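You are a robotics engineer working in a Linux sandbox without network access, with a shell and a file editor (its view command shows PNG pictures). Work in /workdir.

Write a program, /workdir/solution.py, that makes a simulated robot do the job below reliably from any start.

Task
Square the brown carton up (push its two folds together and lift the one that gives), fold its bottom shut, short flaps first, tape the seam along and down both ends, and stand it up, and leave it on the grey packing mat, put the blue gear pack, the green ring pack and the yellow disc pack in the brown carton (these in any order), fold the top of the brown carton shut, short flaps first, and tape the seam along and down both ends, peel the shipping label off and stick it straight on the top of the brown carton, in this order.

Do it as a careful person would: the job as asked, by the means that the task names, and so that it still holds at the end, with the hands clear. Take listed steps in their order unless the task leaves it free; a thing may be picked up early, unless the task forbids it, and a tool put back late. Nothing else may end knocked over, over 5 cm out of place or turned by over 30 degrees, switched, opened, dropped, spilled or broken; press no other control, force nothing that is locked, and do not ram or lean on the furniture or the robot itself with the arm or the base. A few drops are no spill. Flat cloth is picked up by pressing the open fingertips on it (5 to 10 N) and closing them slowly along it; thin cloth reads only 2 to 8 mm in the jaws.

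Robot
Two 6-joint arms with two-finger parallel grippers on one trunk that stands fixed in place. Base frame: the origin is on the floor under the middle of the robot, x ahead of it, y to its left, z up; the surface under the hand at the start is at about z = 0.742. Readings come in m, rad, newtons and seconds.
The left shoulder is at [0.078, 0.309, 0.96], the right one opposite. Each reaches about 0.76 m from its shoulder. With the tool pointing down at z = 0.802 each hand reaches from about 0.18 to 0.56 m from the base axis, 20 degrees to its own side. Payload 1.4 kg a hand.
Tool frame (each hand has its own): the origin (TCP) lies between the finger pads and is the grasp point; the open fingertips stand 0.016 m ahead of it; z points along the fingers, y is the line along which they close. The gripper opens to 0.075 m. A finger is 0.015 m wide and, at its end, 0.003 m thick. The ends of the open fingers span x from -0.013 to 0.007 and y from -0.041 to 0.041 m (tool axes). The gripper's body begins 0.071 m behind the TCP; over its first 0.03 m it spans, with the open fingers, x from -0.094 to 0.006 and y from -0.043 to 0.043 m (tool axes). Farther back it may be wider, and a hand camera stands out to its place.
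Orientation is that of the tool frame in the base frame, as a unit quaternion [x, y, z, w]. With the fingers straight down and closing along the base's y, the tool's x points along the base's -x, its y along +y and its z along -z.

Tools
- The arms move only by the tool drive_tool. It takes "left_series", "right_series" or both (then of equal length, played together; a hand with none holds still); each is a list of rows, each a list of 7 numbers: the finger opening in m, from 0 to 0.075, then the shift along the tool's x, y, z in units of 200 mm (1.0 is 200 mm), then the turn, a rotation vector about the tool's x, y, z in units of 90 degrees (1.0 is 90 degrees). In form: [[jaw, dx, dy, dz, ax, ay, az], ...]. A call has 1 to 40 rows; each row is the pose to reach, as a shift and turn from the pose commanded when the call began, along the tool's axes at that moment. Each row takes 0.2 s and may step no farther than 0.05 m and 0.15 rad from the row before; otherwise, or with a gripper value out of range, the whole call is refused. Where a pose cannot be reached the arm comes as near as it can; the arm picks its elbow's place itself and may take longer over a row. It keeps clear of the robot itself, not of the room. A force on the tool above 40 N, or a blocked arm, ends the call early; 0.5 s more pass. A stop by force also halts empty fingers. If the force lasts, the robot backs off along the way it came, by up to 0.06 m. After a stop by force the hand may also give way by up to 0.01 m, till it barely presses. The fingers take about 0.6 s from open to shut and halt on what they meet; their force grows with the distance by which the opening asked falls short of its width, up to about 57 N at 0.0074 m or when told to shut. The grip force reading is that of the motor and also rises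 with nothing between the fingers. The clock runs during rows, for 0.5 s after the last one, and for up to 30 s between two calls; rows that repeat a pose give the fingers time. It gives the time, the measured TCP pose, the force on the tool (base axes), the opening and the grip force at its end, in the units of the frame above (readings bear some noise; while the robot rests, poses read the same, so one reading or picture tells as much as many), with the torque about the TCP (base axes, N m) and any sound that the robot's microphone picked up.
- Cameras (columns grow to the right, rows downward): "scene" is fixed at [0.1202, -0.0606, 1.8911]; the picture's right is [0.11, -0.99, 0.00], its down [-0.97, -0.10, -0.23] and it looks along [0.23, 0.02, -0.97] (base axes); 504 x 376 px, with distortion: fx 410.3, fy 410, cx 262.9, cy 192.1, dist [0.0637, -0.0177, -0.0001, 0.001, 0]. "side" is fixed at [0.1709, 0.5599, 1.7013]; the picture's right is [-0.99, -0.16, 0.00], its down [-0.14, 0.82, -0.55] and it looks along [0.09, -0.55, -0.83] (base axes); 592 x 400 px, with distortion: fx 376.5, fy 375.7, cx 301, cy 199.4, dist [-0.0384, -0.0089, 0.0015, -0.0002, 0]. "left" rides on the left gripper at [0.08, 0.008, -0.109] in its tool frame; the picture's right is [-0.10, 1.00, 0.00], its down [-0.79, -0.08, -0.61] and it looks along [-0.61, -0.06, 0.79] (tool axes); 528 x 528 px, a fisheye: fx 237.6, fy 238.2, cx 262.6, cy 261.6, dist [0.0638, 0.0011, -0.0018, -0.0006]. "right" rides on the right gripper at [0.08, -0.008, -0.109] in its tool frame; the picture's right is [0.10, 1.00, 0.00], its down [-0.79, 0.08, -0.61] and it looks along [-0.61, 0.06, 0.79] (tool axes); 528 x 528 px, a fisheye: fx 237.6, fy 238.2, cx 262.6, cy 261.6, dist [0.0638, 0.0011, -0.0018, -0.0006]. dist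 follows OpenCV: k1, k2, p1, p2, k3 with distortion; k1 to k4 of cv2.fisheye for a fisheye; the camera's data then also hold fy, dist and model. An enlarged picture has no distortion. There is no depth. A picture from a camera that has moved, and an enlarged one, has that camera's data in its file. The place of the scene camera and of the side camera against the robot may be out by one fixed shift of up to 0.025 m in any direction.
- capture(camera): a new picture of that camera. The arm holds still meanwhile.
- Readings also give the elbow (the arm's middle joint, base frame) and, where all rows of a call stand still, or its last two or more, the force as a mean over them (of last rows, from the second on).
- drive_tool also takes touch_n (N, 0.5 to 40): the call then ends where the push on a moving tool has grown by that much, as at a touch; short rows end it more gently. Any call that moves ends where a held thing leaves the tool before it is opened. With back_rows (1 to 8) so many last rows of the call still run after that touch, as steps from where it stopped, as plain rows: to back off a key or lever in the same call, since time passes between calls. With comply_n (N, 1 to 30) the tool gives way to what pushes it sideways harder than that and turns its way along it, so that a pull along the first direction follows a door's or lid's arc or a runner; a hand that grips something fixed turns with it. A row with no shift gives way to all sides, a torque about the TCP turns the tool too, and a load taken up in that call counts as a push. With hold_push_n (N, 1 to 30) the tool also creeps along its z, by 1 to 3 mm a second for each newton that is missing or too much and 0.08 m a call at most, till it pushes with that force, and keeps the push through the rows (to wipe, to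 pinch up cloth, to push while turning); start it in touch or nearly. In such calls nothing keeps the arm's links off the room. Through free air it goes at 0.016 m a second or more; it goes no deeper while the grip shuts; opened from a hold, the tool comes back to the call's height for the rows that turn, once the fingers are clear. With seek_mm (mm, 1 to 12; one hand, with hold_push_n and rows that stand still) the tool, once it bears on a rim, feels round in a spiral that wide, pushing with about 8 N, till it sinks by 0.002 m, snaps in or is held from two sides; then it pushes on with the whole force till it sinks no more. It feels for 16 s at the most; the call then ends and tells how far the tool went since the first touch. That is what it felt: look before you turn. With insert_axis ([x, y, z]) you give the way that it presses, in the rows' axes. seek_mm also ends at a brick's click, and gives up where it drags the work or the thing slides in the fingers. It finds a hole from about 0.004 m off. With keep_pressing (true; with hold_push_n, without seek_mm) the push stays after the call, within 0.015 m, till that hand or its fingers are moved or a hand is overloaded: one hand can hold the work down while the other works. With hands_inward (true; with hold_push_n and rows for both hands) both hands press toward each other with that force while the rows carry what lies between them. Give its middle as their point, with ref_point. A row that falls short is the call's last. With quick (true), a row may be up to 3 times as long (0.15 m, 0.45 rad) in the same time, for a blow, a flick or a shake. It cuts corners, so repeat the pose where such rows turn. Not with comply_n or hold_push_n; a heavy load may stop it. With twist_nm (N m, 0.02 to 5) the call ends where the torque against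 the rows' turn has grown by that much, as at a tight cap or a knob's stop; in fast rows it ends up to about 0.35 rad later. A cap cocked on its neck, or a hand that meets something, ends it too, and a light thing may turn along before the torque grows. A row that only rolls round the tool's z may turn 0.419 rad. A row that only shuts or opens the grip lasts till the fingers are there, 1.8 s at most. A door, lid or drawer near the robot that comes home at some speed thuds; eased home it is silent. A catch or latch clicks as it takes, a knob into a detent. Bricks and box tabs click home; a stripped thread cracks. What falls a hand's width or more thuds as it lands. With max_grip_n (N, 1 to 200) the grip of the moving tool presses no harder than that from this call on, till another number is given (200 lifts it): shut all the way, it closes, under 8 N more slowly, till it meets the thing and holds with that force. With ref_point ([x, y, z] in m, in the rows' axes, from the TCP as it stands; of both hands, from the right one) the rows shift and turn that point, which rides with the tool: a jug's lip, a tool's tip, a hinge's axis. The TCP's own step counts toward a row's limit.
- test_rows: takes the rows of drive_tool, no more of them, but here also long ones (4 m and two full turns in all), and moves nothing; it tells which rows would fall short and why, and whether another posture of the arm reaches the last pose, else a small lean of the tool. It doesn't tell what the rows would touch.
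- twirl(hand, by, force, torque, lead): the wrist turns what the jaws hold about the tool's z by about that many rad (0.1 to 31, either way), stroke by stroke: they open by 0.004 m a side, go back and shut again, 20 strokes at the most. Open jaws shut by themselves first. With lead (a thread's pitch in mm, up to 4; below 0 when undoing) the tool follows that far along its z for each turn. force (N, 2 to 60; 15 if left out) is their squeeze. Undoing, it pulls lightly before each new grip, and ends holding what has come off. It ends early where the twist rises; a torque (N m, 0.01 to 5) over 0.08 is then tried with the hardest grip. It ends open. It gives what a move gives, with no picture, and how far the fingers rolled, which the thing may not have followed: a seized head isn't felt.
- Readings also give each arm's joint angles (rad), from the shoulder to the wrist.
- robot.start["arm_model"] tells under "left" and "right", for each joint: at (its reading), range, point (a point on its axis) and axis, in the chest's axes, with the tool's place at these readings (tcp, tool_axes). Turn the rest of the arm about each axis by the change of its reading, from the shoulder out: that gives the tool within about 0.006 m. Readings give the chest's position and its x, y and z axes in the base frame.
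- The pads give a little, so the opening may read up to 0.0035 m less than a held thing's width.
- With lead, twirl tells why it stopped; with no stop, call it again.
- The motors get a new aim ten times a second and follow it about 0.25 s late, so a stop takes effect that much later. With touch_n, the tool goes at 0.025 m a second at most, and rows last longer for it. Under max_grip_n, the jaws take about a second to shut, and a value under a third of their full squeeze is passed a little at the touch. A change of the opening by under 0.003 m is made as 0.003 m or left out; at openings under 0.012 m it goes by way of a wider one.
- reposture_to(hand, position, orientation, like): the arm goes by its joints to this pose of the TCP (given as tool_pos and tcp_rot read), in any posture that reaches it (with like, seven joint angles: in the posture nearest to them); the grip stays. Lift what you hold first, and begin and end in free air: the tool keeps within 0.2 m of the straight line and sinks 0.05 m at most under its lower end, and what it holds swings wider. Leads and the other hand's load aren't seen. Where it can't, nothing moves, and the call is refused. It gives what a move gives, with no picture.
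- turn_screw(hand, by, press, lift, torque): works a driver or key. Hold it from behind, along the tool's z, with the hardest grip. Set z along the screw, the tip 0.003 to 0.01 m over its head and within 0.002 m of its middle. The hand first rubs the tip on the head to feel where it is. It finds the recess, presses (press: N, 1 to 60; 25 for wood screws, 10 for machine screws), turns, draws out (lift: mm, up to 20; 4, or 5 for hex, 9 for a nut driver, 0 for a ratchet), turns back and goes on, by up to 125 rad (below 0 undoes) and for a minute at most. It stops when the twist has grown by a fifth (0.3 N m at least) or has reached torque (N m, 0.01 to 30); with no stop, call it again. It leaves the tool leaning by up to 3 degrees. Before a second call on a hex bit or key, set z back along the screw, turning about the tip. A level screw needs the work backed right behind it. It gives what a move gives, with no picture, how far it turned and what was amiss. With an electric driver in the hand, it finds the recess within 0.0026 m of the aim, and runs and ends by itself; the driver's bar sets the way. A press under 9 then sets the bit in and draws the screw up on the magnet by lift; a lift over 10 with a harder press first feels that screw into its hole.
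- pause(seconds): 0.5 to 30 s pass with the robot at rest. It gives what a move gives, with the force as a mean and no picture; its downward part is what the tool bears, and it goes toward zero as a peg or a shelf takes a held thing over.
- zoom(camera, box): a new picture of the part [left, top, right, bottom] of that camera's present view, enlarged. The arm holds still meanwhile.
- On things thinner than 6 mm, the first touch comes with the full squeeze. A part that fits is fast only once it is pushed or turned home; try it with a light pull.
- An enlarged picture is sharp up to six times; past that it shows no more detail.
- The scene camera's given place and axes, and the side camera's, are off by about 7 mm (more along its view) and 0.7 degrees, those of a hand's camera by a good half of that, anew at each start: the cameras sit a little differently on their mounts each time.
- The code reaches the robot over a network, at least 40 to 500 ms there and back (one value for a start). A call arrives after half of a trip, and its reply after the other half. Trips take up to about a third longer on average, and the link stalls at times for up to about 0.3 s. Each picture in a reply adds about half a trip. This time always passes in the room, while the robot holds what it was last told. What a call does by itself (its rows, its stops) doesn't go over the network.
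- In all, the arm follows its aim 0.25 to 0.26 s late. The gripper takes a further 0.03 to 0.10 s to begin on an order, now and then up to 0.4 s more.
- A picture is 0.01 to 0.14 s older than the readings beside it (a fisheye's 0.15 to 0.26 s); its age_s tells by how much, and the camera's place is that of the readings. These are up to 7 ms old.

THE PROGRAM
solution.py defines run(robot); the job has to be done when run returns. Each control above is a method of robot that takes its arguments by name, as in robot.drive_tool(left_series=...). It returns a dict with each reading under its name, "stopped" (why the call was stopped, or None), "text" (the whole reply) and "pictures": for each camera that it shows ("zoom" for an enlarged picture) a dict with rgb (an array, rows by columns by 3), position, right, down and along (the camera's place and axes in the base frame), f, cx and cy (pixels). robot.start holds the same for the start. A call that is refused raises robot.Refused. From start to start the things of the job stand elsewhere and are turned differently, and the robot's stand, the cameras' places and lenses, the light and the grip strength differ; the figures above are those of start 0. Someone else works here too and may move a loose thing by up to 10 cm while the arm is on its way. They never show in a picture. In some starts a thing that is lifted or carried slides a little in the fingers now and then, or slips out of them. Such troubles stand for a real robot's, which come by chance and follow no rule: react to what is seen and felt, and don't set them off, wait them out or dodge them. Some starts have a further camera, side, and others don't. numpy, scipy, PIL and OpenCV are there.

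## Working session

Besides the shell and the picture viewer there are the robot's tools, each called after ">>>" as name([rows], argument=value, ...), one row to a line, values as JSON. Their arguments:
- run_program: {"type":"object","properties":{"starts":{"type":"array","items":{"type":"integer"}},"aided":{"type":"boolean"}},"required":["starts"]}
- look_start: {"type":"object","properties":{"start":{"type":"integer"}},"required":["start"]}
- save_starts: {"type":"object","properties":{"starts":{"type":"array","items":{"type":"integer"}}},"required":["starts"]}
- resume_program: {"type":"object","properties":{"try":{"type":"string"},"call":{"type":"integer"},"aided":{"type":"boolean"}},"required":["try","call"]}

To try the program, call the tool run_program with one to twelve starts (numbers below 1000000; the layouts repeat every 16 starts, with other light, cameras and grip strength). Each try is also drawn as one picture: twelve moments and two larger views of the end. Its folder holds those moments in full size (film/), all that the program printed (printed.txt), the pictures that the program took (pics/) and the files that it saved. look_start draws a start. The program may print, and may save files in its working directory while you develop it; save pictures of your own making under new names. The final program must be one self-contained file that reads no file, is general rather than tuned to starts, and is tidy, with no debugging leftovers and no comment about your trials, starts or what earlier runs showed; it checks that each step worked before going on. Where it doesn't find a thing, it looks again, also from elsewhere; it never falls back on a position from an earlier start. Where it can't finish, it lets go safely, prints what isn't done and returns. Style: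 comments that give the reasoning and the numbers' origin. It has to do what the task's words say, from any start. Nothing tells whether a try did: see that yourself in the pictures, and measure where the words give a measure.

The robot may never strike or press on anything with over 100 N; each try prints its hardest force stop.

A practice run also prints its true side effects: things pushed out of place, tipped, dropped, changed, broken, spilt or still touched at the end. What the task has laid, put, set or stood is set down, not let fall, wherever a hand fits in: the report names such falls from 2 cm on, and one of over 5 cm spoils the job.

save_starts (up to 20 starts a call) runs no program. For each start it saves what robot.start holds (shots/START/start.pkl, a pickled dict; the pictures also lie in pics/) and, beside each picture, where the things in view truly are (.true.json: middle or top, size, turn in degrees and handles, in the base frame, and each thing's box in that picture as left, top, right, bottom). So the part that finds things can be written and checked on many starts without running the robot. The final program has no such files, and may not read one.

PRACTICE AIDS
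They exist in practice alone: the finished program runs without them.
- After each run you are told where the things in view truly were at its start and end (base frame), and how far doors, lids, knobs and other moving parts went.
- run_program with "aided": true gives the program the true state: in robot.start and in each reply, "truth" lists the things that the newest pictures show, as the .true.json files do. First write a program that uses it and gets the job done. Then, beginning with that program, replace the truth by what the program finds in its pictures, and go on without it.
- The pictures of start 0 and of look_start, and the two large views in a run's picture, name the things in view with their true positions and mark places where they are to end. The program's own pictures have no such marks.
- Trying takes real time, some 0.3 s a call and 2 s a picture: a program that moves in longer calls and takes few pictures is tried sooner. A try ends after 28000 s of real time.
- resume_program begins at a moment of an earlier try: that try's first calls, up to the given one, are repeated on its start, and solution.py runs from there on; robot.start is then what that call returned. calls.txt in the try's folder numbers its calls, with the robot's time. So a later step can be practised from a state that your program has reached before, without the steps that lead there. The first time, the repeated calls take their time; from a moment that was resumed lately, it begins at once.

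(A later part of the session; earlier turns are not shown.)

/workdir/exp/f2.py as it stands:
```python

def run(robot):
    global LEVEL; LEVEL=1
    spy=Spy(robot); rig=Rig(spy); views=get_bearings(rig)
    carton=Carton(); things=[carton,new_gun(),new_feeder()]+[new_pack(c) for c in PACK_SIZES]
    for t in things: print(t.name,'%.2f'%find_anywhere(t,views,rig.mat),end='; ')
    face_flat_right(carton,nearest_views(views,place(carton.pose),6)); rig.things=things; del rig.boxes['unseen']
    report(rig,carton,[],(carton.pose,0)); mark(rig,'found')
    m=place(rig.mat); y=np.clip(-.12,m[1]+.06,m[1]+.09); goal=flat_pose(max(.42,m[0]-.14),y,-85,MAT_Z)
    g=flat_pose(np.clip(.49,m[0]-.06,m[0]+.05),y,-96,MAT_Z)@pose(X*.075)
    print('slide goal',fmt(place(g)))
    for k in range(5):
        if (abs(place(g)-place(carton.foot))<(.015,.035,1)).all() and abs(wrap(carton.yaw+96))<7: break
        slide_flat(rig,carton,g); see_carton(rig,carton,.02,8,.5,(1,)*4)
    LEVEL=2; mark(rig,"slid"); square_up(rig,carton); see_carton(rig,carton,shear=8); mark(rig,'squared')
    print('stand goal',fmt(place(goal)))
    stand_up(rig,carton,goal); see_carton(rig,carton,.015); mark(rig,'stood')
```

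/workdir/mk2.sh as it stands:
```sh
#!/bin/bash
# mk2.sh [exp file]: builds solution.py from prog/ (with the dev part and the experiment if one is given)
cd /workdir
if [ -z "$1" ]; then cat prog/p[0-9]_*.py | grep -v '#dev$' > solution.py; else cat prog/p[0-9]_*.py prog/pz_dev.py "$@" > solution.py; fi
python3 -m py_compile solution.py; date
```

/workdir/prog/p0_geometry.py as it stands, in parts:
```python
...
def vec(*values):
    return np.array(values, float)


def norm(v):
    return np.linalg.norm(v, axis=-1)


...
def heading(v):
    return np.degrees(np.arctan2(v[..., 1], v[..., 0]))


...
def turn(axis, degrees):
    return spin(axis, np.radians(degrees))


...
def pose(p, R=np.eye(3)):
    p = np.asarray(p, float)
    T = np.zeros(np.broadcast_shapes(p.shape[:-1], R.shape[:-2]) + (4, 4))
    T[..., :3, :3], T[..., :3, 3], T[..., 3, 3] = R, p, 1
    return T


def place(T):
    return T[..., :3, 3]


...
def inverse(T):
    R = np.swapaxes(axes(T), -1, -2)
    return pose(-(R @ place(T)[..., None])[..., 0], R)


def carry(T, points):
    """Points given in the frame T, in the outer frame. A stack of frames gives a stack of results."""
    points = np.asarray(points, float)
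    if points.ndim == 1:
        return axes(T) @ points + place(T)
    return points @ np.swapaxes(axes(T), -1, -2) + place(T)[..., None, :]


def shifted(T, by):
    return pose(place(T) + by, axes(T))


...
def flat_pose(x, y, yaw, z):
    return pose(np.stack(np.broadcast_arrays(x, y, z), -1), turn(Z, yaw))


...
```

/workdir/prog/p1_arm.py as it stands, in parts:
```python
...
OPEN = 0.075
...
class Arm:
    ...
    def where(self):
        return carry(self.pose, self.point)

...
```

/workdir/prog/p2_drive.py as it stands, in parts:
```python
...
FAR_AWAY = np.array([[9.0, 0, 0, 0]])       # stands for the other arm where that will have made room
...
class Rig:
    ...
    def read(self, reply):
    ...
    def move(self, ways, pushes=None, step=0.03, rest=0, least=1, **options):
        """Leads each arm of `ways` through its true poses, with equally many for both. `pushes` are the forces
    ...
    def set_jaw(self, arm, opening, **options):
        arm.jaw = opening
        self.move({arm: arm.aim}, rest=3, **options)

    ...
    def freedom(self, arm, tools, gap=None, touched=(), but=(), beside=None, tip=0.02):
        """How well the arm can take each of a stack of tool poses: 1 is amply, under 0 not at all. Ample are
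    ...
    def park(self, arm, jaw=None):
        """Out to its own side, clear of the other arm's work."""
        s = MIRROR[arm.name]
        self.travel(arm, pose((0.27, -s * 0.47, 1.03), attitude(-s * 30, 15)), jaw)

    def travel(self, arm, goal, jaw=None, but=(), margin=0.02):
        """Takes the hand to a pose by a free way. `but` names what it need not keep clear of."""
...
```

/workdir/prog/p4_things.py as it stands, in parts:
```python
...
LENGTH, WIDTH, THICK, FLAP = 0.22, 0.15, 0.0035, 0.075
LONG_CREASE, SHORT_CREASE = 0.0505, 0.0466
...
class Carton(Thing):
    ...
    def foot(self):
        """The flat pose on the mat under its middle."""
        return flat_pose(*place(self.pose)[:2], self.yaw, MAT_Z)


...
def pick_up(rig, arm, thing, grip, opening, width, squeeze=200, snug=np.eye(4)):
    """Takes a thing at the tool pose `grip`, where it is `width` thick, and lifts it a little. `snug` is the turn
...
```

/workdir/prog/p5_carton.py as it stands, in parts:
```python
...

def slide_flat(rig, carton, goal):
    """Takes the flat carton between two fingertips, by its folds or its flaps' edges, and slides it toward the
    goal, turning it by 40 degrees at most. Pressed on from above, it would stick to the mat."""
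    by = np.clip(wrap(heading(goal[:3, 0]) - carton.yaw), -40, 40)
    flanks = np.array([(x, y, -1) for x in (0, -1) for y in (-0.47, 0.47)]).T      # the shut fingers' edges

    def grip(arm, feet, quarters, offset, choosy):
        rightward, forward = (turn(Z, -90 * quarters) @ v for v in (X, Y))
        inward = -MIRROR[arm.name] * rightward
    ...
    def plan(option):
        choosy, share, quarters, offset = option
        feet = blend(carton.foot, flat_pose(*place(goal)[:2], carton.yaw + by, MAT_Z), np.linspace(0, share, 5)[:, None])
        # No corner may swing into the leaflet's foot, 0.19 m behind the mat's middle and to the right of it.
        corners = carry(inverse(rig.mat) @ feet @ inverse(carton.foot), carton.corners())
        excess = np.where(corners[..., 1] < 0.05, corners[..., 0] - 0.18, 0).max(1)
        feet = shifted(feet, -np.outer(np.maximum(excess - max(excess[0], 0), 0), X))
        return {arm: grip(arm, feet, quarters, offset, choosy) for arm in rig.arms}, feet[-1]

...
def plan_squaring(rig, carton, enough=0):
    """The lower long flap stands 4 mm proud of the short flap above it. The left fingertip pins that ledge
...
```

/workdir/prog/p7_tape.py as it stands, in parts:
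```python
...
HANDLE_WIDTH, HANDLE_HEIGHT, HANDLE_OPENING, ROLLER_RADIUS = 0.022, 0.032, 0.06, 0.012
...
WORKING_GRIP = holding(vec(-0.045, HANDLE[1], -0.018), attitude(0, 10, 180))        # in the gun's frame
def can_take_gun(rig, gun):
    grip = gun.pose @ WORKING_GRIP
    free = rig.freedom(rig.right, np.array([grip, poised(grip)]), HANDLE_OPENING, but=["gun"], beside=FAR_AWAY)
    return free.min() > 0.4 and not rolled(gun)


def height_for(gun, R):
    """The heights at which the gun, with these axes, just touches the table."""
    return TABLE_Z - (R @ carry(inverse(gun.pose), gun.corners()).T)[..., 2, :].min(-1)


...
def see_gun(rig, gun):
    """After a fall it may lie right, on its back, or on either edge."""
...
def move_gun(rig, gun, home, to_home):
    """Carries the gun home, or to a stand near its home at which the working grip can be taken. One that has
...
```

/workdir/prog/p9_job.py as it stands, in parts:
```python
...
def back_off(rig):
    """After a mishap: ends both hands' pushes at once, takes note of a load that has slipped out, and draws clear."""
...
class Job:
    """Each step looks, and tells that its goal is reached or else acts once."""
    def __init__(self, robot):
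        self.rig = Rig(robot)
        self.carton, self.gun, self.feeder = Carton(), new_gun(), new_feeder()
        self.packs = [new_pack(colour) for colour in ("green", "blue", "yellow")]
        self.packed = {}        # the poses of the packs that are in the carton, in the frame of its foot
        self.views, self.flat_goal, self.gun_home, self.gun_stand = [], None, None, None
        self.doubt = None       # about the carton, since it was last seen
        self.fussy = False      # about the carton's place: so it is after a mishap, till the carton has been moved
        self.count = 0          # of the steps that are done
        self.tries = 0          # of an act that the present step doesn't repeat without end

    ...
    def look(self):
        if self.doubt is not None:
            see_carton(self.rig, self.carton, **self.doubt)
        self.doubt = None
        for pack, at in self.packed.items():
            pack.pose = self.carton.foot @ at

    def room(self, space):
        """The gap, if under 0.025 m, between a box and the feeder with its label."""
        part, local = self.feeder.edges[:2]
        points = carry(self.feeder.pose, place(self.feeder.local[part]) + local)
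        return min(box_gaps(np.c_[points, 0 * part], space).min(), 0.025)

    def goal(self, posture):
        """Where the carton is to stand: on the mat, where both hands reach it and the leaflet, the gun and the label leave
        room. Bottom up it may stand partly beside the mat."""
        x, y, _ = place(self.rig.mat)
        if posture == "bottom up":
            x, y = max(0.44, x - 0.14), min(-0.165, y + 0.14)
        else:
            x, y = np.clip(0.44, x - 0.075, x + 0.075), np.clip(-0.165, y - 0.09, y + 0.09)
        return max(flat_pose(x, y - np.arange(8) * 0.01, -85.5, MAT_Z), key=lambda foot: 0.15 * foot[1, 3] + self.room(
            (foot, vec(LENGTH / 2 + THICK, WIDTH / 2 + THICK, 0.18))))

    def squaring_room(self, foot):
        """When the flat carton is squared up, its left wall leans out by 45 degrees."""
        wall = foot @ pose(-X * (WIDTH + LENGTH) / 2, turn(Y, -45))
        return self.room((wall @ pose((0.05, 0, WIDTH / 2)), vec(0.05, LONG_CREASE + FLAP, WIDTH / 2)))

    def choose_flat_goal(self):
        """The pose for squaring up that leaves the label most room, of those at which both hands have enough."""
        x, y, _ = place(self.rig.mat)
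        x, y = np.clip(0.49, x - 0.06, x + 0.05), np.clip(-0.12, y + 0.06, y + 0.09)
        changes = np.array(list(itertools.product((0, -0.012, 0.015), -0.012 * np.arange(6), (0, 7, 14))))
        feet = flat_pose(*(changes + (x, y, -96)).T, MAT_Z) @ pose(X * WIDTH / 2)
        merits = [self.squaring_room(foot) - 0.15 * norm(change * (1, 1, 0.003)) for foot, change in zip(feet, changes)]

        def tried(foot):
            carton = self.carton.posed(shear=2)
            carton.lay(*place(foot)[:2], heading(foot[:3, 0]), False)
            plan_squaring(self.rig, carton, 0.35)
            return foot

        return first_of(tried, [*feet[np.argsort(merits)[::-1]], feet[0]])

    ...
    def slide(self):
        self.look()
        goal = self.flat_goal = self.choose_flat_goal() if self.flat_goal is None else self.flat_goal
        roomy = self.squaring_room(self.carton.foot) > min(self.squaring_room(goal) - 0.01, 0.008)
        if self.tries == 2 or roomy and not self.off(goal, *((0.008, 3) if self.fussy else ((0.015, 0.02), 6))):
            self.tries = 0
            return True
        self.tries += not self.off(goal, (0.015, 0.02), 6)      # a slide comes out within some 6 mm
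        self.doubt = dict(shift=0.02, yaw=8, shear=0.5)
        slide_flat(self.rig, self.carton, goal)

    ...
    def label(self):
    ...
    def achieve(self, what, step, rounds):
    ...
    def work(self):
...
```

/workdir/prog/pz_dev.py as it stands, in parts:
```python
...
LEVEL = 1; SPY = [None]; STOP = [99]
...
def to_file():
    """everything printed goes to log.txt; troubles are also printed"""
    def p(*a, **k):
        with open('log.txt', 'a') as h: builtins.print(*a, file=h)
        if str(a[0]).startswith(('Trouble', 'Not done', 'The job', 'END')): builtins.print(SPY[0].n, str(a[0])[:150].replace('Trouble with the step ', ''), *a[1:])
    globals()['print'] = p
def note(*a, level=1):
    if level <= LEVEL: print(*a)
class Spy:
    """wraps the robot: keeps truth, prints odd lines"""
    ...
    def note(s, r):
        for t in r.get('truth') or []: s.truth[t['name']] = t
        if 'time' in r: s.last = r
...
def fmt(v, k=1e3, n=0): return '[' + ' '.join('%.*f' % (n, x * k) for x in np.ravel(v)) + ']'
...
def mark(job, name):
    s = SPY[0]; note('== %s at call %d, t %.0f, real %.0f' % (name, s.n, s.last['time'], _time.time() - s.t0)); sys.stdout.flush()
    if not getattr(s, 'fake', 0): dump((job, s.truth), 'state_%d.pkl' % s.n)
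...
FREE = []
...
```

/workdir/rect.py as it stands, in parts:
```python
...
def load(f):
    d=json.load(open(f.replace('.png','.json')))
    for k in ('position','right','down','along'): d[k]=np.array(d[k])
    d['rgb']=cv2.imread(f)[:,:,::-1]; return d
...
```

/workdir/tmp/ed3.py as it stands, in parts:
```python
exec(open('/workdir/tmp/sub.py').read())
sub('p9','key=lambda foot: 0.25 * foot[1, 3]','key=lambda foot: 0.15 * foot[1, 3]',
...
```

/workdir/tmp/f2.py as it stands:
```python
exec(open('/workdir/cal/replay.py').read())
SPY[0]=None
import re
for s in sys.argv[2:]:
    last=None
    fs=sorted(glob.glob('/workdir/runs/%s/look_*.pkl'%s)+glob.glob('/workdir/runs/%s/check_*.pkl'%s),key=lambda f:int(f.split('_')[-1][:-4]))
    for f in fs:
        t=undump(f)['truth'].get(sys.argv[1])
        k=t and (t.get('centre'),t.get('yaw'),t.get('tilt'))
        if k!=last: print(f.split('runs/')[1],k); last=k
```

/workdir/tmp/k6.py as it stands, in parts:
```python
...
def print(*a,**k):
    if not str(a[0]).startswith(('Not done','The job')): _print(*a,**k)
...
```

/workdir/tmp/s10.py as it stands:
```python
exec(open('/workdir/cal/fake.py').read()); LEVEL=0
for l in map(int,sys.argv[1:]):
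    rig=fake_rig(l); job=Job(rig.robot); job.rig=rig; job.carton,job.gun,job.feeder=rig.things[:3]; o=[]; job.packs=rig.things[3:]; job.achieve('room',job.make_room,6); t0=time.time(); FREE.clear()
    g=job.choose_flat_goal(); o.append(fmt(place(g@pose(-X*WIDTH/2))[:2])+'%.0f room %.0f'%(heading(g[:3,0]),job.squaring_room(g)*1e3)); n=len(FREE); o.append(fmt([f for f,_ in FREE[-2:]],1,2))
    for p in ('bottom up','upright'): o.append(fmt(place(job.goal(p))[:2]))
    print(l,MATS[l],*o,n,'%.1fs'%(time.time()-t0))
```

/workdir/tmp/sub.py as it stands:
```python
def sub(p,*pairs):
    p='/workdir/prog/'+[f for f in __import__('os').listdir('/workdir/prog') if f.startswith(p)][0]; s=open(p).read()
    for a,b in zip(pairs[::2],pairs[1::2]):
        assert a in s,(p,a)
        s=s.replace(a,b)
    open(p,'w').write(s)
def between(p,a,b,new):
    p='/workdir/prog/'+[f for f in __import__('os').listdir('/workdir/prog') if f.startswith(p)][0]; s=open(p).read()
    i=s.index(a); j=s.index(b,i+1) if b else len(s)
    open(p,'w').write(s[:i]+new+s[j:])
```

```bash
cd /workdir; cat > tmp/ed4.py <<'EOF'
exec(open('/workdir/tmp/sub.py').read())
sub('p5','''        # No corner may swing into the leaflet's foot, 0.19 m behind the mat's middle and to the right of it.
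        corners = carry(inverse(rig.mat) @ feet @ inverse(carton.foot), carton.corners())
        excess = np.where(corners[..., 1] < 0.05, corners[..., 0] - 0.18, 0).max(1)
''','''        excess = toward_leaflet(rig, carton, feet)
''','''def slide_flat(''','''def toward_leaflet(rig, carton, feet):
    """By how much the carton, in these poses, comes too near the leaflet's foot. That lies 0.19 m behind the mat's
    middle and to the right of it."""
    corners = carry(inverse(rig.mat) @ feet @ inverse(carton.foot), carton.corners())
    return np.where(corners[..., 1] < 0.05, corners[..., 0] - 0.18, 0).max(1)


def slide_flat(''')
sub('p9','''        merits = [self.squaring_room(foot) - 0.15 * norm(change * (1, 1, 0.003)) for foot, change in zip(feet, changes)]
''','''        feet = shifted(feet, -np.outer(np.maximum(toward_leaflet(self.rig, self.carton, feet), 0), X))
        merits = [self.squaring_room(foot) - 0.15 * norm(change * (1, 1, 0.003)) for foot, change in zip(feet, changes)]
''')
EOF
python3 tmp/ed4.py; (python3 tmp/s10.py 0 2 6 8 > tmp/o1.txt 2>&1 & python3 tmp/s10.py 1 10 12 14 15 > tmp/o2.txt 2>&1; wait); cat tmp/o1.txt tmp/o2.txt
```

```text
0 (0.385, -0.25) [435 -184]-96 room 22 [0.49 0.46] [440 -165] [440 -165] 10 8.7s
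2 (0.385, -0.3) [435 -258]-96 room 2 [0.37 0.45] [440 -205] [440 -210] 28 12.4s
6 (0.385, -0.25) [435 -196]-96 room 17 [0.47 0.43] [440 -165] [440 -165] 30 19.8s
8 (0.385, -0.2) [435 -156]-96 room 19 [0.48 0.37] [440 -165] [440 -165] 23 20.7s
1 (0.435, -0.3) [473 -258]-96 room 22 [0.83 0.91] [440 -185] [440 -210] 14 8.7s
10 (0.485, -0.15) [478 -90]-89 room 24 [0.96 1.00] [440 -165] [440 -165] 2 0.7s
12 (0.485, -0.25) [478 -160]-89 room 25 [0.85 0.95] [440 -165] [440 -165] 2 0.5s
14 (0.385, -0.3) [435 -258]-96 room 7 [0.39 0.46] [440 -215] [440 -210] 14 7.4s
15 (0.385, -0.25) [435 -184]-89 room -4 [0.44 0.52] [440 -165] [440 -165] 39 22.1s
```

```bash
cd /workdir; python3 tmp/f2.py 'shipping label' 105_start63 105_start62 105_start50 2>&1 | cut -c1-200 | head -20; grep -n "label" runs/105_start63/log.txt | cut -c1-170 | head; sed -n '/^class Labelling/,$p' prog/p8_fill.py
```

```text
105_start63/look_29.pkl ([0.585, -0.022, 0.815], -65.0, 0)
105_start63/look_67.pkl ([0.586, -0.026, 0.812], -67.0, 69)
105_start63/look_771.pkl ([0.572, -0.034, 0.74], -67.0, 180)
105_start62/look_27.pkl ([0.527, -0.027, 0.815], -61.0, 0)
105_start50/look_29.pkl ([0.552, -0.006, 0.815], -116.0, 0)
351:   plan l peel the label 0.07 [3 -22 62 1 -1 -1] 0:j6+ 1:carton3#23=1 3:j6+ 4:reach
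353:   label gap 0.0
370:Trouble with the step 'stick the label on': the feeder is no longer where it was.
381:   plan l peel the label -5.09 [1 -75 80 181 1 1] 3:reach
382:   plan r peel the label -0.27 [-1 -52 61 1 -0 1] 0:j6- 3:j6-
383:Trouble with the step 'stick the label on': the right hand has no room to peel the label.
394:   plan l peel the label -1.11 [20 75 80 -1 0 -144] 3:reach
395:   plan r peel the label -13.19 [20 -75 45 1 0 1] 3:reach
396:Trouble with the step 'stick the label on': the right hand has no room to peel the label.
405:   plan l peel the label -0.04 [7 43 77 -216 -263 -1] 1:j6+ 3:j4+
class Labelling:
    """The plan to pinch the label where it sticks out of the feeder, peel it off and lay it on the carton. It clings
    to the lower finger, so the other hand's fingertip holds it down while that finger draws back."""

    def __init__(self, rig, arm, feeder, carton):
        self.rig, self.arm, self.helper, self.feeder, self.carton = rig, arm, rig.other(arm), feeder, carton
        label = feeder.pose @ pose(LABEL_PLACE)

        def make(along, azimuth, tilt, side, across, way_round):
            pinches, roll = np.outer(along, X) - 0.012 * Y, 90 * np.sign(side)
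            peel = label @ holding(pinches, attitude(90 + azimuth, tilt, roll))
            spots = carton.pose @ flat_pose(0, np.sign(across) * 0.036, np.sign(way_round) * 90, LONG_CREASE + THICK / 2)
            # The label curls a little toward the fingers, so these land 0.005 m nearer to its middle.
            lay = spots @ holding(pinches + vec(0, 0.005, 0.003), attitude(90 + azimuth, 55, roll))
            return np.stack([peel @ pose(-0.04 * Z), peel, shifted(peel, 0.03 * Z - 0.01 * label[:3, 1]),
                             shifted(peel, 0.08 * Z - 0.03 * label[:3, 1]), hovering(lay, 0.04), lay], 1), spots

        self.way, self.spot = rig.plan(
            arm, "peel the label", make, [(-0.02, 0, 0.02), (-75, 0, 75), (45, 60, 80), (-1, 1), (-1, 1), (-1, 1)],
            {0: {}, 1: {"touched": feeder.boxes()[:1], "but": ["feeder"]}, 3: {}, 4: {},
             5: {"gap": 0, "touched": carton.boxes(), "but": ["carton"], "tip": 0.05}}, gap=0.02, beside=FAR_AWAY)

    def peel(self):
        rig, arm = self.rig, self.arm
        arm.point = TIP
        rig.park(self.helper)
        rig.travel(arm, self.way[0], 0.02)
        way = confirm(rig, arm, self.feeder) @ self.way[:4]
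        rig.settle(arm, way[1], step=0.01)
        rig.set_jaw(arm, 0, max_grip_n=200)
        note('   label gap', arm.gap)  #dev
        rig.move({arm: way[2]}, step=0.005)
        rig.move({arm: way[3]}, step=0.01)

    def plan_presses(self, spots, beside):
        def make(azimuth, tilt, roll):
            R = attitude(azimuth, tilt, roll)
            way = holding(carry(self.spot, spots), R[:, None], leading(R, -Z)[:, None])
            return np.concatenate([hovering(way[:, :1], 0.02), way], 1), leading(R, -Z)

        return self.rig.plan(self.helper, "press the label", make, [(-180, 180), (0, 25, 45), (-180, 180)],
                             dict.fromkeys((0, 1, len(spots)), {}), gap=0, but=["carton"], touched=self.carton.boxes(),
                             beside=beside)

    def stick(self):
        rig, arm, helper = self.rig, self.arm, self.helper
        rig.travel(arm, self.way[4])
        moved = confirm(rig, arm, self.carton)
        lay, self.spot = moved @ self.way[5], moved @ self.spot
        spheres, ahead = arm.spheres(arm.joints(lay)[0], 0.012), unit(lay[:3, 2] * (1, 1, 0))
        press, helper.point = self.plan_presses([carry(inverse(self.spot), carry(lay, TIP) + 0.021 * ahead) * (1, 1, 0)],
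                                                spheres[norm(spheres[:, :3] - place(lay)) > 0.03])
        rig.settle(arm, hovering(lay, 0.012), step=0.01)
        rig.move({arm: hovering(lay, 0.004)}, step=0.003, rest=1)
        rig.move({arm: lay}, {arm: -2 * Z}, step=0.003, rest=2)
        rig.travel(helper, press[0], 0)
        rig.move({helper: press[1]}, step=0.005)
        rig.move({helper: press[1]}, {helper: -8 * Z}, least=3, rest=1)
        watch(rig, arm, helper)  #dev
        rig.move({arm: hovering(lay, 0.002)}, {arm: 0 * Z}, rest=1)
        rig.set_jaw(arm, 0.012)
        rig.shift(arm, 0.003 * Z - 0.036 * ahead, step=0.003, rest=1)
        rig.shift(arm, 0.03 * Z - 0.03 * ahead, step=0.01)
        rig.move({helper: press[0]}, {helper: 0 * Z}, least=2)
        rig.park(arm)

    def smooth(self):
        """Dabs the label down, from its middle to its corners."""
        rig, helper = self.rig, self.helper
        spots = [(x, y, 0) for x in (0, -0.026, 0.026) for y in (-0.013, 0.013)]
        presses, helper.point = self.plan_presses(spots, self.arm.body())
        rig.travel(helper, presses[0], 0)
        for T in presses[1:]:
            rig.move({helper: [hovering(T, 0.012), T, T, T, hovering(T, 0.012)]},
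                     {helper: np.outer((0, 0, -8, -8, 0), Z)}, step=0.008, least=2)


def label_shows(rig, carton):
    """Whether half a label's area or more of the carton's top shows white."""
    cell = 0.004
    top = carry(carton.pose, np.mgrid[-0.1:0.1:cell, -0.068:0.07:cell, 0:1].reshape(3, -1).T + Z * (LONG_CREASE + THICK / 2))
    view = look_from(rig, rig.right, top[::20], (0.18, 0.3), (60, 90))
    area = (view.shows(top, "white") > 0).sum() * cell ** 2
    note('   white area %.2f' % (area / (4 * LABEL_HALF[0] * LABEL_HALF[1]))); report(rig, carton, [view], (carton.pose, 0))  #dev
    return area > 0.5 * 4 * LABEL_HALF[0] * LABEL_HALF[1]
```

```bash
cd /workdir; cat > tmp/ed5.py <<'EOF'
exec(open('/workdir/tmp/sub.py').read())
sub('p9','''    def room(self, space):
        """The gap, if under 0.025 m, between a box and the feeder with its label."""''','''    def room(self, space, ample):
        """The gap between a box and the feeder with its label, as far as it matters."""''',
'space).min(), 0.025)','space).min(), ample)','''            (foot, vec(LENGTH / 2 + THICK, WIDTH / 2 + THICK, 0.18))))''','''            (foot, vec(LENGTH / 2 + THICK, WIDTH / 2 + THICK, 0.18)), 0.025))''',
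'vec(0.05, LONG_CREASE + FLAP, WIDTH / 2)))','vec(0.05, LONG_CREASE + FLAP, WIDTH / 2)), 0.014)',
'def choose_flat_goal(self):','def flat_goal(self, enough):','plan_squaring(self.rig, carton, 0.35)','plan_squaring(self.rig, carton, enough)',
'''        goal = self.flat_goal = self.choose_flat_goal() if self.flat_goal is None else self.flat_goal
''','''        if self.fussy not in self.flat_goals:
            self.flat_goals[self.fussy] = self.flat_goal(0.4 if self.fussy else 0.2)
        goal = self.flat_goals[self.fussy]
''','self.views, self.flat_goal, self.gun_home, self.gun_stand = [], None, None, None','self.views, self.flat_goals, self.gun_home, self.gun_stand = [], {}, None, None',
'min(self.squaring_room(goal) - 0.01, 0.008)','self.squaring_room(goal) - 0.009')
EOF
python3 tmp/ed5.py; sed -i 's/job.choose_flat_goal()/job.flat_goal(0.2)/' tmp/s10.py; (python3 tmp/s10.py 0 2 6 8 5 9 > tmp/o1.txt 2>&1 & python3 tmp/s10.py 1 10 12 14 15 > tmp/o2.txt 2>&1; wait); cat tmp/o1.txt tmp/o2.txt
```

```text
0 (0.385, -0.25) [435 -172]-96 room 14 [0.46 0.65] [440 -165] [440 -165] 2 1.2s
2 (0.385, -0.3) [423 -270]-96 room 14 [0.23 0.34] [440 -205] [440 -210] 11 4.5s
6 (0.385, -0.25) [435 -196]-96 room 14 [0.46 0.34] [440 -165] [440 -165] 2 1.9s
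8 (0.385, -0.2) [435 -156]-96 room 14 [0.46 0.32] [440 -165] [440 -165] 2 1.9s
5 (0.535, -0.35) [478 -284]-96 room 14 [0.82 1.00] [440 -210] [460 -260] 2 0.2s
9 (0.435, -0.25) [473 -196]-96 room 13 [0.78 1.00] [440 -165] [440 -165] 2 0.6s
1 (0.435, -0.3) [473 -246]-96 room 13 [0.81 1.00] [440 -185] [440 -210] 2 0.7s
10 (0.485, -0.15) [478 -90]-89 room 14 [0.96 1.00] [440 -165] [440 -165] 2 0.7s
12 (0.485, -0.25) [478 -160]-96 room 13 [0.89 1.00] [440 -165] [440 -165] 2 0.3s
14 (0.385, -0.3) [423 -270]-96 room 14 [0.23 0.34] [440 -215] [440 -210] 4 3.6s
15 (0.385, -0.25) [423 -160]-89 room 4 [0.31 0.98] [440 -165] [440 -165] 26 13.0s
```

```bash
cd /workdir; sed -n 1,15p prog/pz_dev.py | cut -c1-200; sed -n '/^def report/,/^def checked/p' prog/pz_dev.py | cut -c1-260; python3 - <<'EOF'
import pickle,json,glob
d=json.load(open(sorted(glob.glob('/workdir/shots/0/pics/*scene.true.json'))[0]))
for t in (d if isinstance(d,list) else d.get('things',d)):
    if 'gun' in t['name'] or 'label' in t['name']: print(t)
EOF
```

```text
# ---- development only
import sys, pickle, glob, os, time as _time
np.set_printoptions(precision=4, suppress=True, linewidth=200)
LEVEL = 1; SPY = [None]; STOP = [99]
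import builtins
def to_file():
    """everything printed goes to log.txt; troubles are also printed"""
    def p(*a, **k):
        with open('log.txt', 'a') as h: builtins.print(*a, file=h)
        if str(a[0]).startswith(('Trouble', 'Not done', 'The job', 'END')): builtins.print(SPY[0].n, str(a[0])[:150].replace('Trouble with the step ', ''), *a[1:])
    globals()['print'] = p
def note(*a, level=1):
    if level <= LEVEL: print(*a)
def report(rig, thing, views, before):
    s = SPY[0]
    if getattr(s, 'fake', 0): return
    dump(dict(views=[pack_view(v) for v in views], thing=thing, before=before, truth=s.truth, mat=rig.mat), 'look_%d.pkl' % s.n)
    note('  saw', s.n, thing.name, '%.2f' % thing.share, fmt(place(thing.pose)), 'yaw %.1f' % heading(thing.pose[:3, 0]), fmt(thing.form, 1), 'moved', fmt(place(thing.pose) - place(before[0])), fmt(np.degrees(twist_between(before[0], thing.pose)[3:]), 1, 1))
    t = s.truth.get('brown carton')
    if t and thing.name == 'carton':
        F = thing.pose @ thing.layout(thing.form); p = carry(to_model(rig), vec(*t['centre'])); d = place(F[[0, 2]]) - p; k = norm(d).argmin()
        note('      err', fmt(d[k], n=1), '%.1f' % wrap(thing.yaw - heading(rig.mat[:3, 0]) - t['yaw'], 180), angles())
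def true_pose(rig, name, k='centre'):
    t = SPY[0].truth[name]; return to_model(rig) @ pose(vec(*t[k]), turn(Z, t['yaw']))
def watch(rig, *arms, level=2):
    """pictures that don't teach the model, and how each arm stands against its aim"""
    if LEVEL < level or SPY[0].fake: return
    for a in arms: rig.read(rig.robot.capture(camera=a.name))
    print('   watch', SPY[0].n, *(a.name[0] + fmt(a.where() - carry(a.aim, a.point)) + fmt(a.force, 1) for a in arms), angles())
FREE = []
def explain(rig, arm, what, way, free, values, checks, scene):
    FREE.append((free, arm.name[0] + '.' + what))
    if not (LEVEL >= 3 or LEVEL >= 1 and free < 0.3): return
    o = []
    for T, (k, special) in zip(way, checks.items()):
        s = {**scene, **special}; f = rig.freedom(arm, T[None], **s)[0]; q, room = arm.joints(T); sp = arm.spheres(q, s.get('gap')); but = s.get('but', ())
        if f > free + .1 or f > .9: continue
        d = {n: box_gaps(sp, b) for n, b in rig.boxes.items() if n not in but and n != 'table'}
        d.update({t.name.split()[0] + str(j): box_gaps(sp, b) for t in rig.things if t.name not in but for j, b in enumerate(t.boxes())})
        behind = (carry(T, TIP) - sp[:, :3]) @ T[:3, 2]; behind[HAND_SPHERES:] = 1
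        d.update({'T%d' % j: np.where(behind < s.get('tip', .02), 1, box_gaps(sp, b)) for j, b in enumerate([*s.get('touched', ()), rig.boxes['table']])})
        am = np.clip(.2 * behind, .005, .02); n = min(d, key=lambda n: (d[n] / am).min()); i = (d[n] / am).argmin()
        other = s.get('beside'); ap = sphere_gap(sp, rig.other(arm).body() if other is None else other)
        m = np.r_[q - arm.error[:6] - JOINT_LOW, JOINT_HIGH - q + arm.error[:6]]; j = 'reach' if m.min() > room + 1e-6 else 'j%d%s' % (m.argmin() % 6 + 1, '-+'[m.argmin() // 6])
        o.append('%d:%s' % (k, j if abs(room / .2 - f) < 1e-6 else 'arm%.0f#%d' % (ap * 1e3, np.argmin([sphere_gap(x[None], rig.other(arm).body() if other is None else other) for x in sp])) if abs((ap - .01) / .03 - f) < 1e-6 else '%s#%d=%.0f' % (n, i, d[n][i]
    print('   plan %s %s %.2f' % (arm.name[0], what, free), '[' + ' '.join('%.0f' % (v * 1e3 if abs(v) < .3 else v) for v in values) + ']', *o)
def zoom(rig, arm, p, size):
    if SPY[0].fake: return
    v = take_view(rig, arm); px = v.project(p); d = norm(p - place(v.frame)); h = min(max(v.lens['f'] * size / d / 2, 30), 200); px = np.clip(px, h, 527 - h)
    rig.robot.zoom(camera=arm.name, box=[int(px[0] - h), int(px[1] - h), int(px[0] + h), int(px[1] + h)]); return v
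TRACE = [0]
def brief(rig):
    t = SPY[0].truth.get('brown carton'); return '%s %.0f t%.0f ' % (fmt(t['centre']), t['yaw'], t['tilt']) + ' '.join(a for a in angles().split() if a[1] in TRACE[1:] or a[1] == 'w' and a[0] == 'r')
def traced(rig, arms, k):
    if not TRACE[0] or SPY[0].fake: return
    if k % TRACE[0] == 0: rig.read(rig.robot.capture(camera='scene'))
    print('    t', SPY[0].n, k, *(a.name[0] + fmt(-a.lag()) + 'F' + fmt(a.push, 1) for a in arms), brief(rig) if k % TRACE[0] == 0 else '')

def upgrade(rig):
    """states saved by earlier versions"""
    if not hasattr(rig, 'tries'): rig.tries = 0
    rig = getattr(rig, 'rig', rig)
    for a in rig.arms:
        if not hasattr(a, 'idle'): a.idle = False
        if not hasattr(a, 'held'): a.held, a.load = None, np.eye(4)
        if not hasattr(a, 'source'): a.source = None
    for t in rig.things:
        n = new_gun() if t.name == 'gun' else new_pack(t.name.split()[0]) if 'pack' in t.name else new_feeder() if t.name == 'feeder' else Carton()
        for k in ('mass', 'spheres'): setattr(t, k, getattr(n, k))
def taped(rig, t, name, T):
    if not TRACE[0] or SPY[0].fake: return
    a = t.arm; TRACE.append(0); k = TRACE.count(0)
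    if k % TRACE[0] == 0: rig.read(rig.robot.capture(camera='scene'))
    print('   ', SPY[0].n, name, fmt(carry(inverse(t.top), carry(T, a.point))[::2]), fmt((a.where() - carry(T, a.point)) @ axes(t.top)), fmt(t.lead @ axes(t.top)), 'rip' * any('rip' in l for l in rig.heard), brief(rig) if k % TRACE[0] == 0 else '')
def held(rig, t, angle, miss, lead):
    if not TRACE[0] or SPY[0].fake: return
    print('    h', SPY[0].n, '%.0f' % angle, fmt(-miss @ axes(t.top)), '%.0f' % (lead * 1e3), fmt(rig.left.push, 1), shot(rig) if angle > 50 else '')
def swung(rig, n=1):
    if not TRACE[0] or SPY[0].fake: return
    for k in range(n):
        rig.read(rig.robot.capture(camera='scene')); t = SPY[0].truth['brown carton']; print('   swing', SPY[0].n, fmt(t['centre']), t['yaw'], t['tilt'], *(a.name[0] + fmt(-a.lag()) for a in rig.arms))
def pick(robot, table):
    """resumes from the state whose time is nearest: {time: (file, function)}"""
    f, g = table[min(table, key=lambda t: abs(t - robot.start['time']))]; job = resume(robot, f); g(job, job.rig); print('cpu %.0f real %.0f' % (_time.process_time(), _time.time() - SPY[0].t0))
def shot(rig, cam='scene'):
    if not SPY[0].fake: rig.read(rig.robot.capture(camera=cam))
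    return brief(rig)
def lags(rig): return ' '.join(a.name[0] + fmt(-a.lag()) + 'F' + fmt(a.force, 1) for a in rig.arms)
def spy_moves(rig, cam='scene', only_push=False):
    """prints every move"""
    old = Rig.move
    def move(self, ways, pushes=None, *a, **k):
        old(self, ways, pushes, *a, **k)
        if not only_push or any(norm(a.push) > 0 for a in self.arms): print('    m', SPY[0].n, *(a.name[0] + fmt(a.where()) + fmt(-a.lag()) + 'F' + fmt(a.push, 1) for a in ways), shot(self, cam) if cam else '')
    Rig.move = move
def checked(rig, carton, here, views, merit):
{'name': 'shipping label', 'centre': [0.505, 0.128, 0.815], 'size': [0.072, 0.046, 0.0], 'yaw': -121.0, 'tilt': 0, 'foot_top_z': [0.815, 0.816], 'box': [202, 134, 232, 161]}
{'name': 'red tape gun', 'centre': [0.369, -0.591, 0.769], 'size': [0.307, 0.125, 0.058], 'yaw': 10.0, 'tilt': 0, 'foot_top_z': [0.74, 0.798], 'handles': [[0.28, -0.624, 0.769]], 'box': [444, 170, 500, 286]}
```

```bash
cd /workdir; cat > exp/h1.py <<'EOF'

def gun_truth(rig):
    t = SPY[0].truth.get('red tape gun'); return 'true %s yaw %.0f tilt %.0f z %s h %s' % (fmt(t['centre']), t['yaw'], t['tilt'], fmt(t['foot_top_z']), fmt(t['handles'][0]))
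def gun_line(rig, gun): return 'gun %d %.2f %s yaw %.0f roll %.0f pitch %.0f | %s' % (SPY[0].n, gun.share, fmt(place(gun.pose)), heading(gun.pose[:3, 0]), np.degrees(np.arctan2(*gun.pose[2, 1:3])), np.degrees(np.arcsin(gun.pose[2, 0])), gun_truth(rig))
def recover(job):
    rig, gun = job.rig, job.gun
    def step():
        see_gun(rig, gun); note(gun_line(rig, gun))
        if can_take_gun(rig, gun): return True
        move_gun(rig, gun, job.gun_home, False); note('   moved to', gun_line(rig, gun), fmt([f for f, _ in FREE[-1:]], 1, 2))
    return job.achieve('recover', step, 7)
def drops(job, n):
    rig, gun = job.rig, job.gun; arm = rig.right; rng = np.random.default_rng(int(abs(rig.robot.start['right_tool_pos'][0] * 1e5)))
    rig.park(rig.left); out = []
    for k in range(n + 1):
        ok = recover(job); out.append(ok); mark(job, 'recovered %s' % ok)
        if not ok or k == n or _time.time() - SPY[0].t0 > 1150: break
        try:
            pick_up(rig, arm, gun, gun.pose @ WORKING_GRIP, HANDLE_OPENING, HANDLE_WIDTH)
            for _ in range(300):
                R = turn(Z, rng.uniform(-110, -40)) @ turn(Y, rng.uniform(0, 90)) @ turn(X, rng.uniform(70, 110)); p = vec(rng.uniform(.38, .5), rng.uniform(-.56, -.48), 0)
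                p[2] = height_for(gun, R) + rng.uniform(.02, .08); T = pose(p, R) @ inverse(arm.load)
                if rig.freedom(arm, T[None], OPEN, beside=FAR_AWAY)[0] > .5 and p[0] > rig.mat[0, 3] - .13: break
            rig.travel(arm, T); note('drop', fmt(p)); rig.set_jaw(arm, OPEN)
        except Mishap as e: note('drop failed', e)
        back_off(rig) if arm.gap < .01 else None
        if arm.held:
            gun.pose, gun.share, arm.held = flat_pose(*place(arm.pose @ arm.load)[:2], heading((arm.pose @ arm.load)[:3, 0]), gun.rest_z), 0, None; rig.things.append(gun)
            with contextlib.suppress(Mishap): rig.move({arm: arm.aim @ pose(-.05 * Z)})
            back_off(rig)
    print('END', out)
def run(robot):
    global LEVEL; LEVEL=1; to_file(); STOP[0]=5
    spy = Spy(robot); job = Job(spy)
    try:
        job.work(); note('label', spy.truth['shipping label']['centre'], spy.truth['shipping label']['tilt']); job.look(); drops(job, 3)
    except Exception:
        import traceback; print('END', traceback.format_exc()[-600:])
    print('END real %.0f'%(_time.time()-SPY[0].t0))
EOF
./mk2.sh exp/h1.py
```

```text
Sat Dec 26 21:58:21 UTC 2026
```

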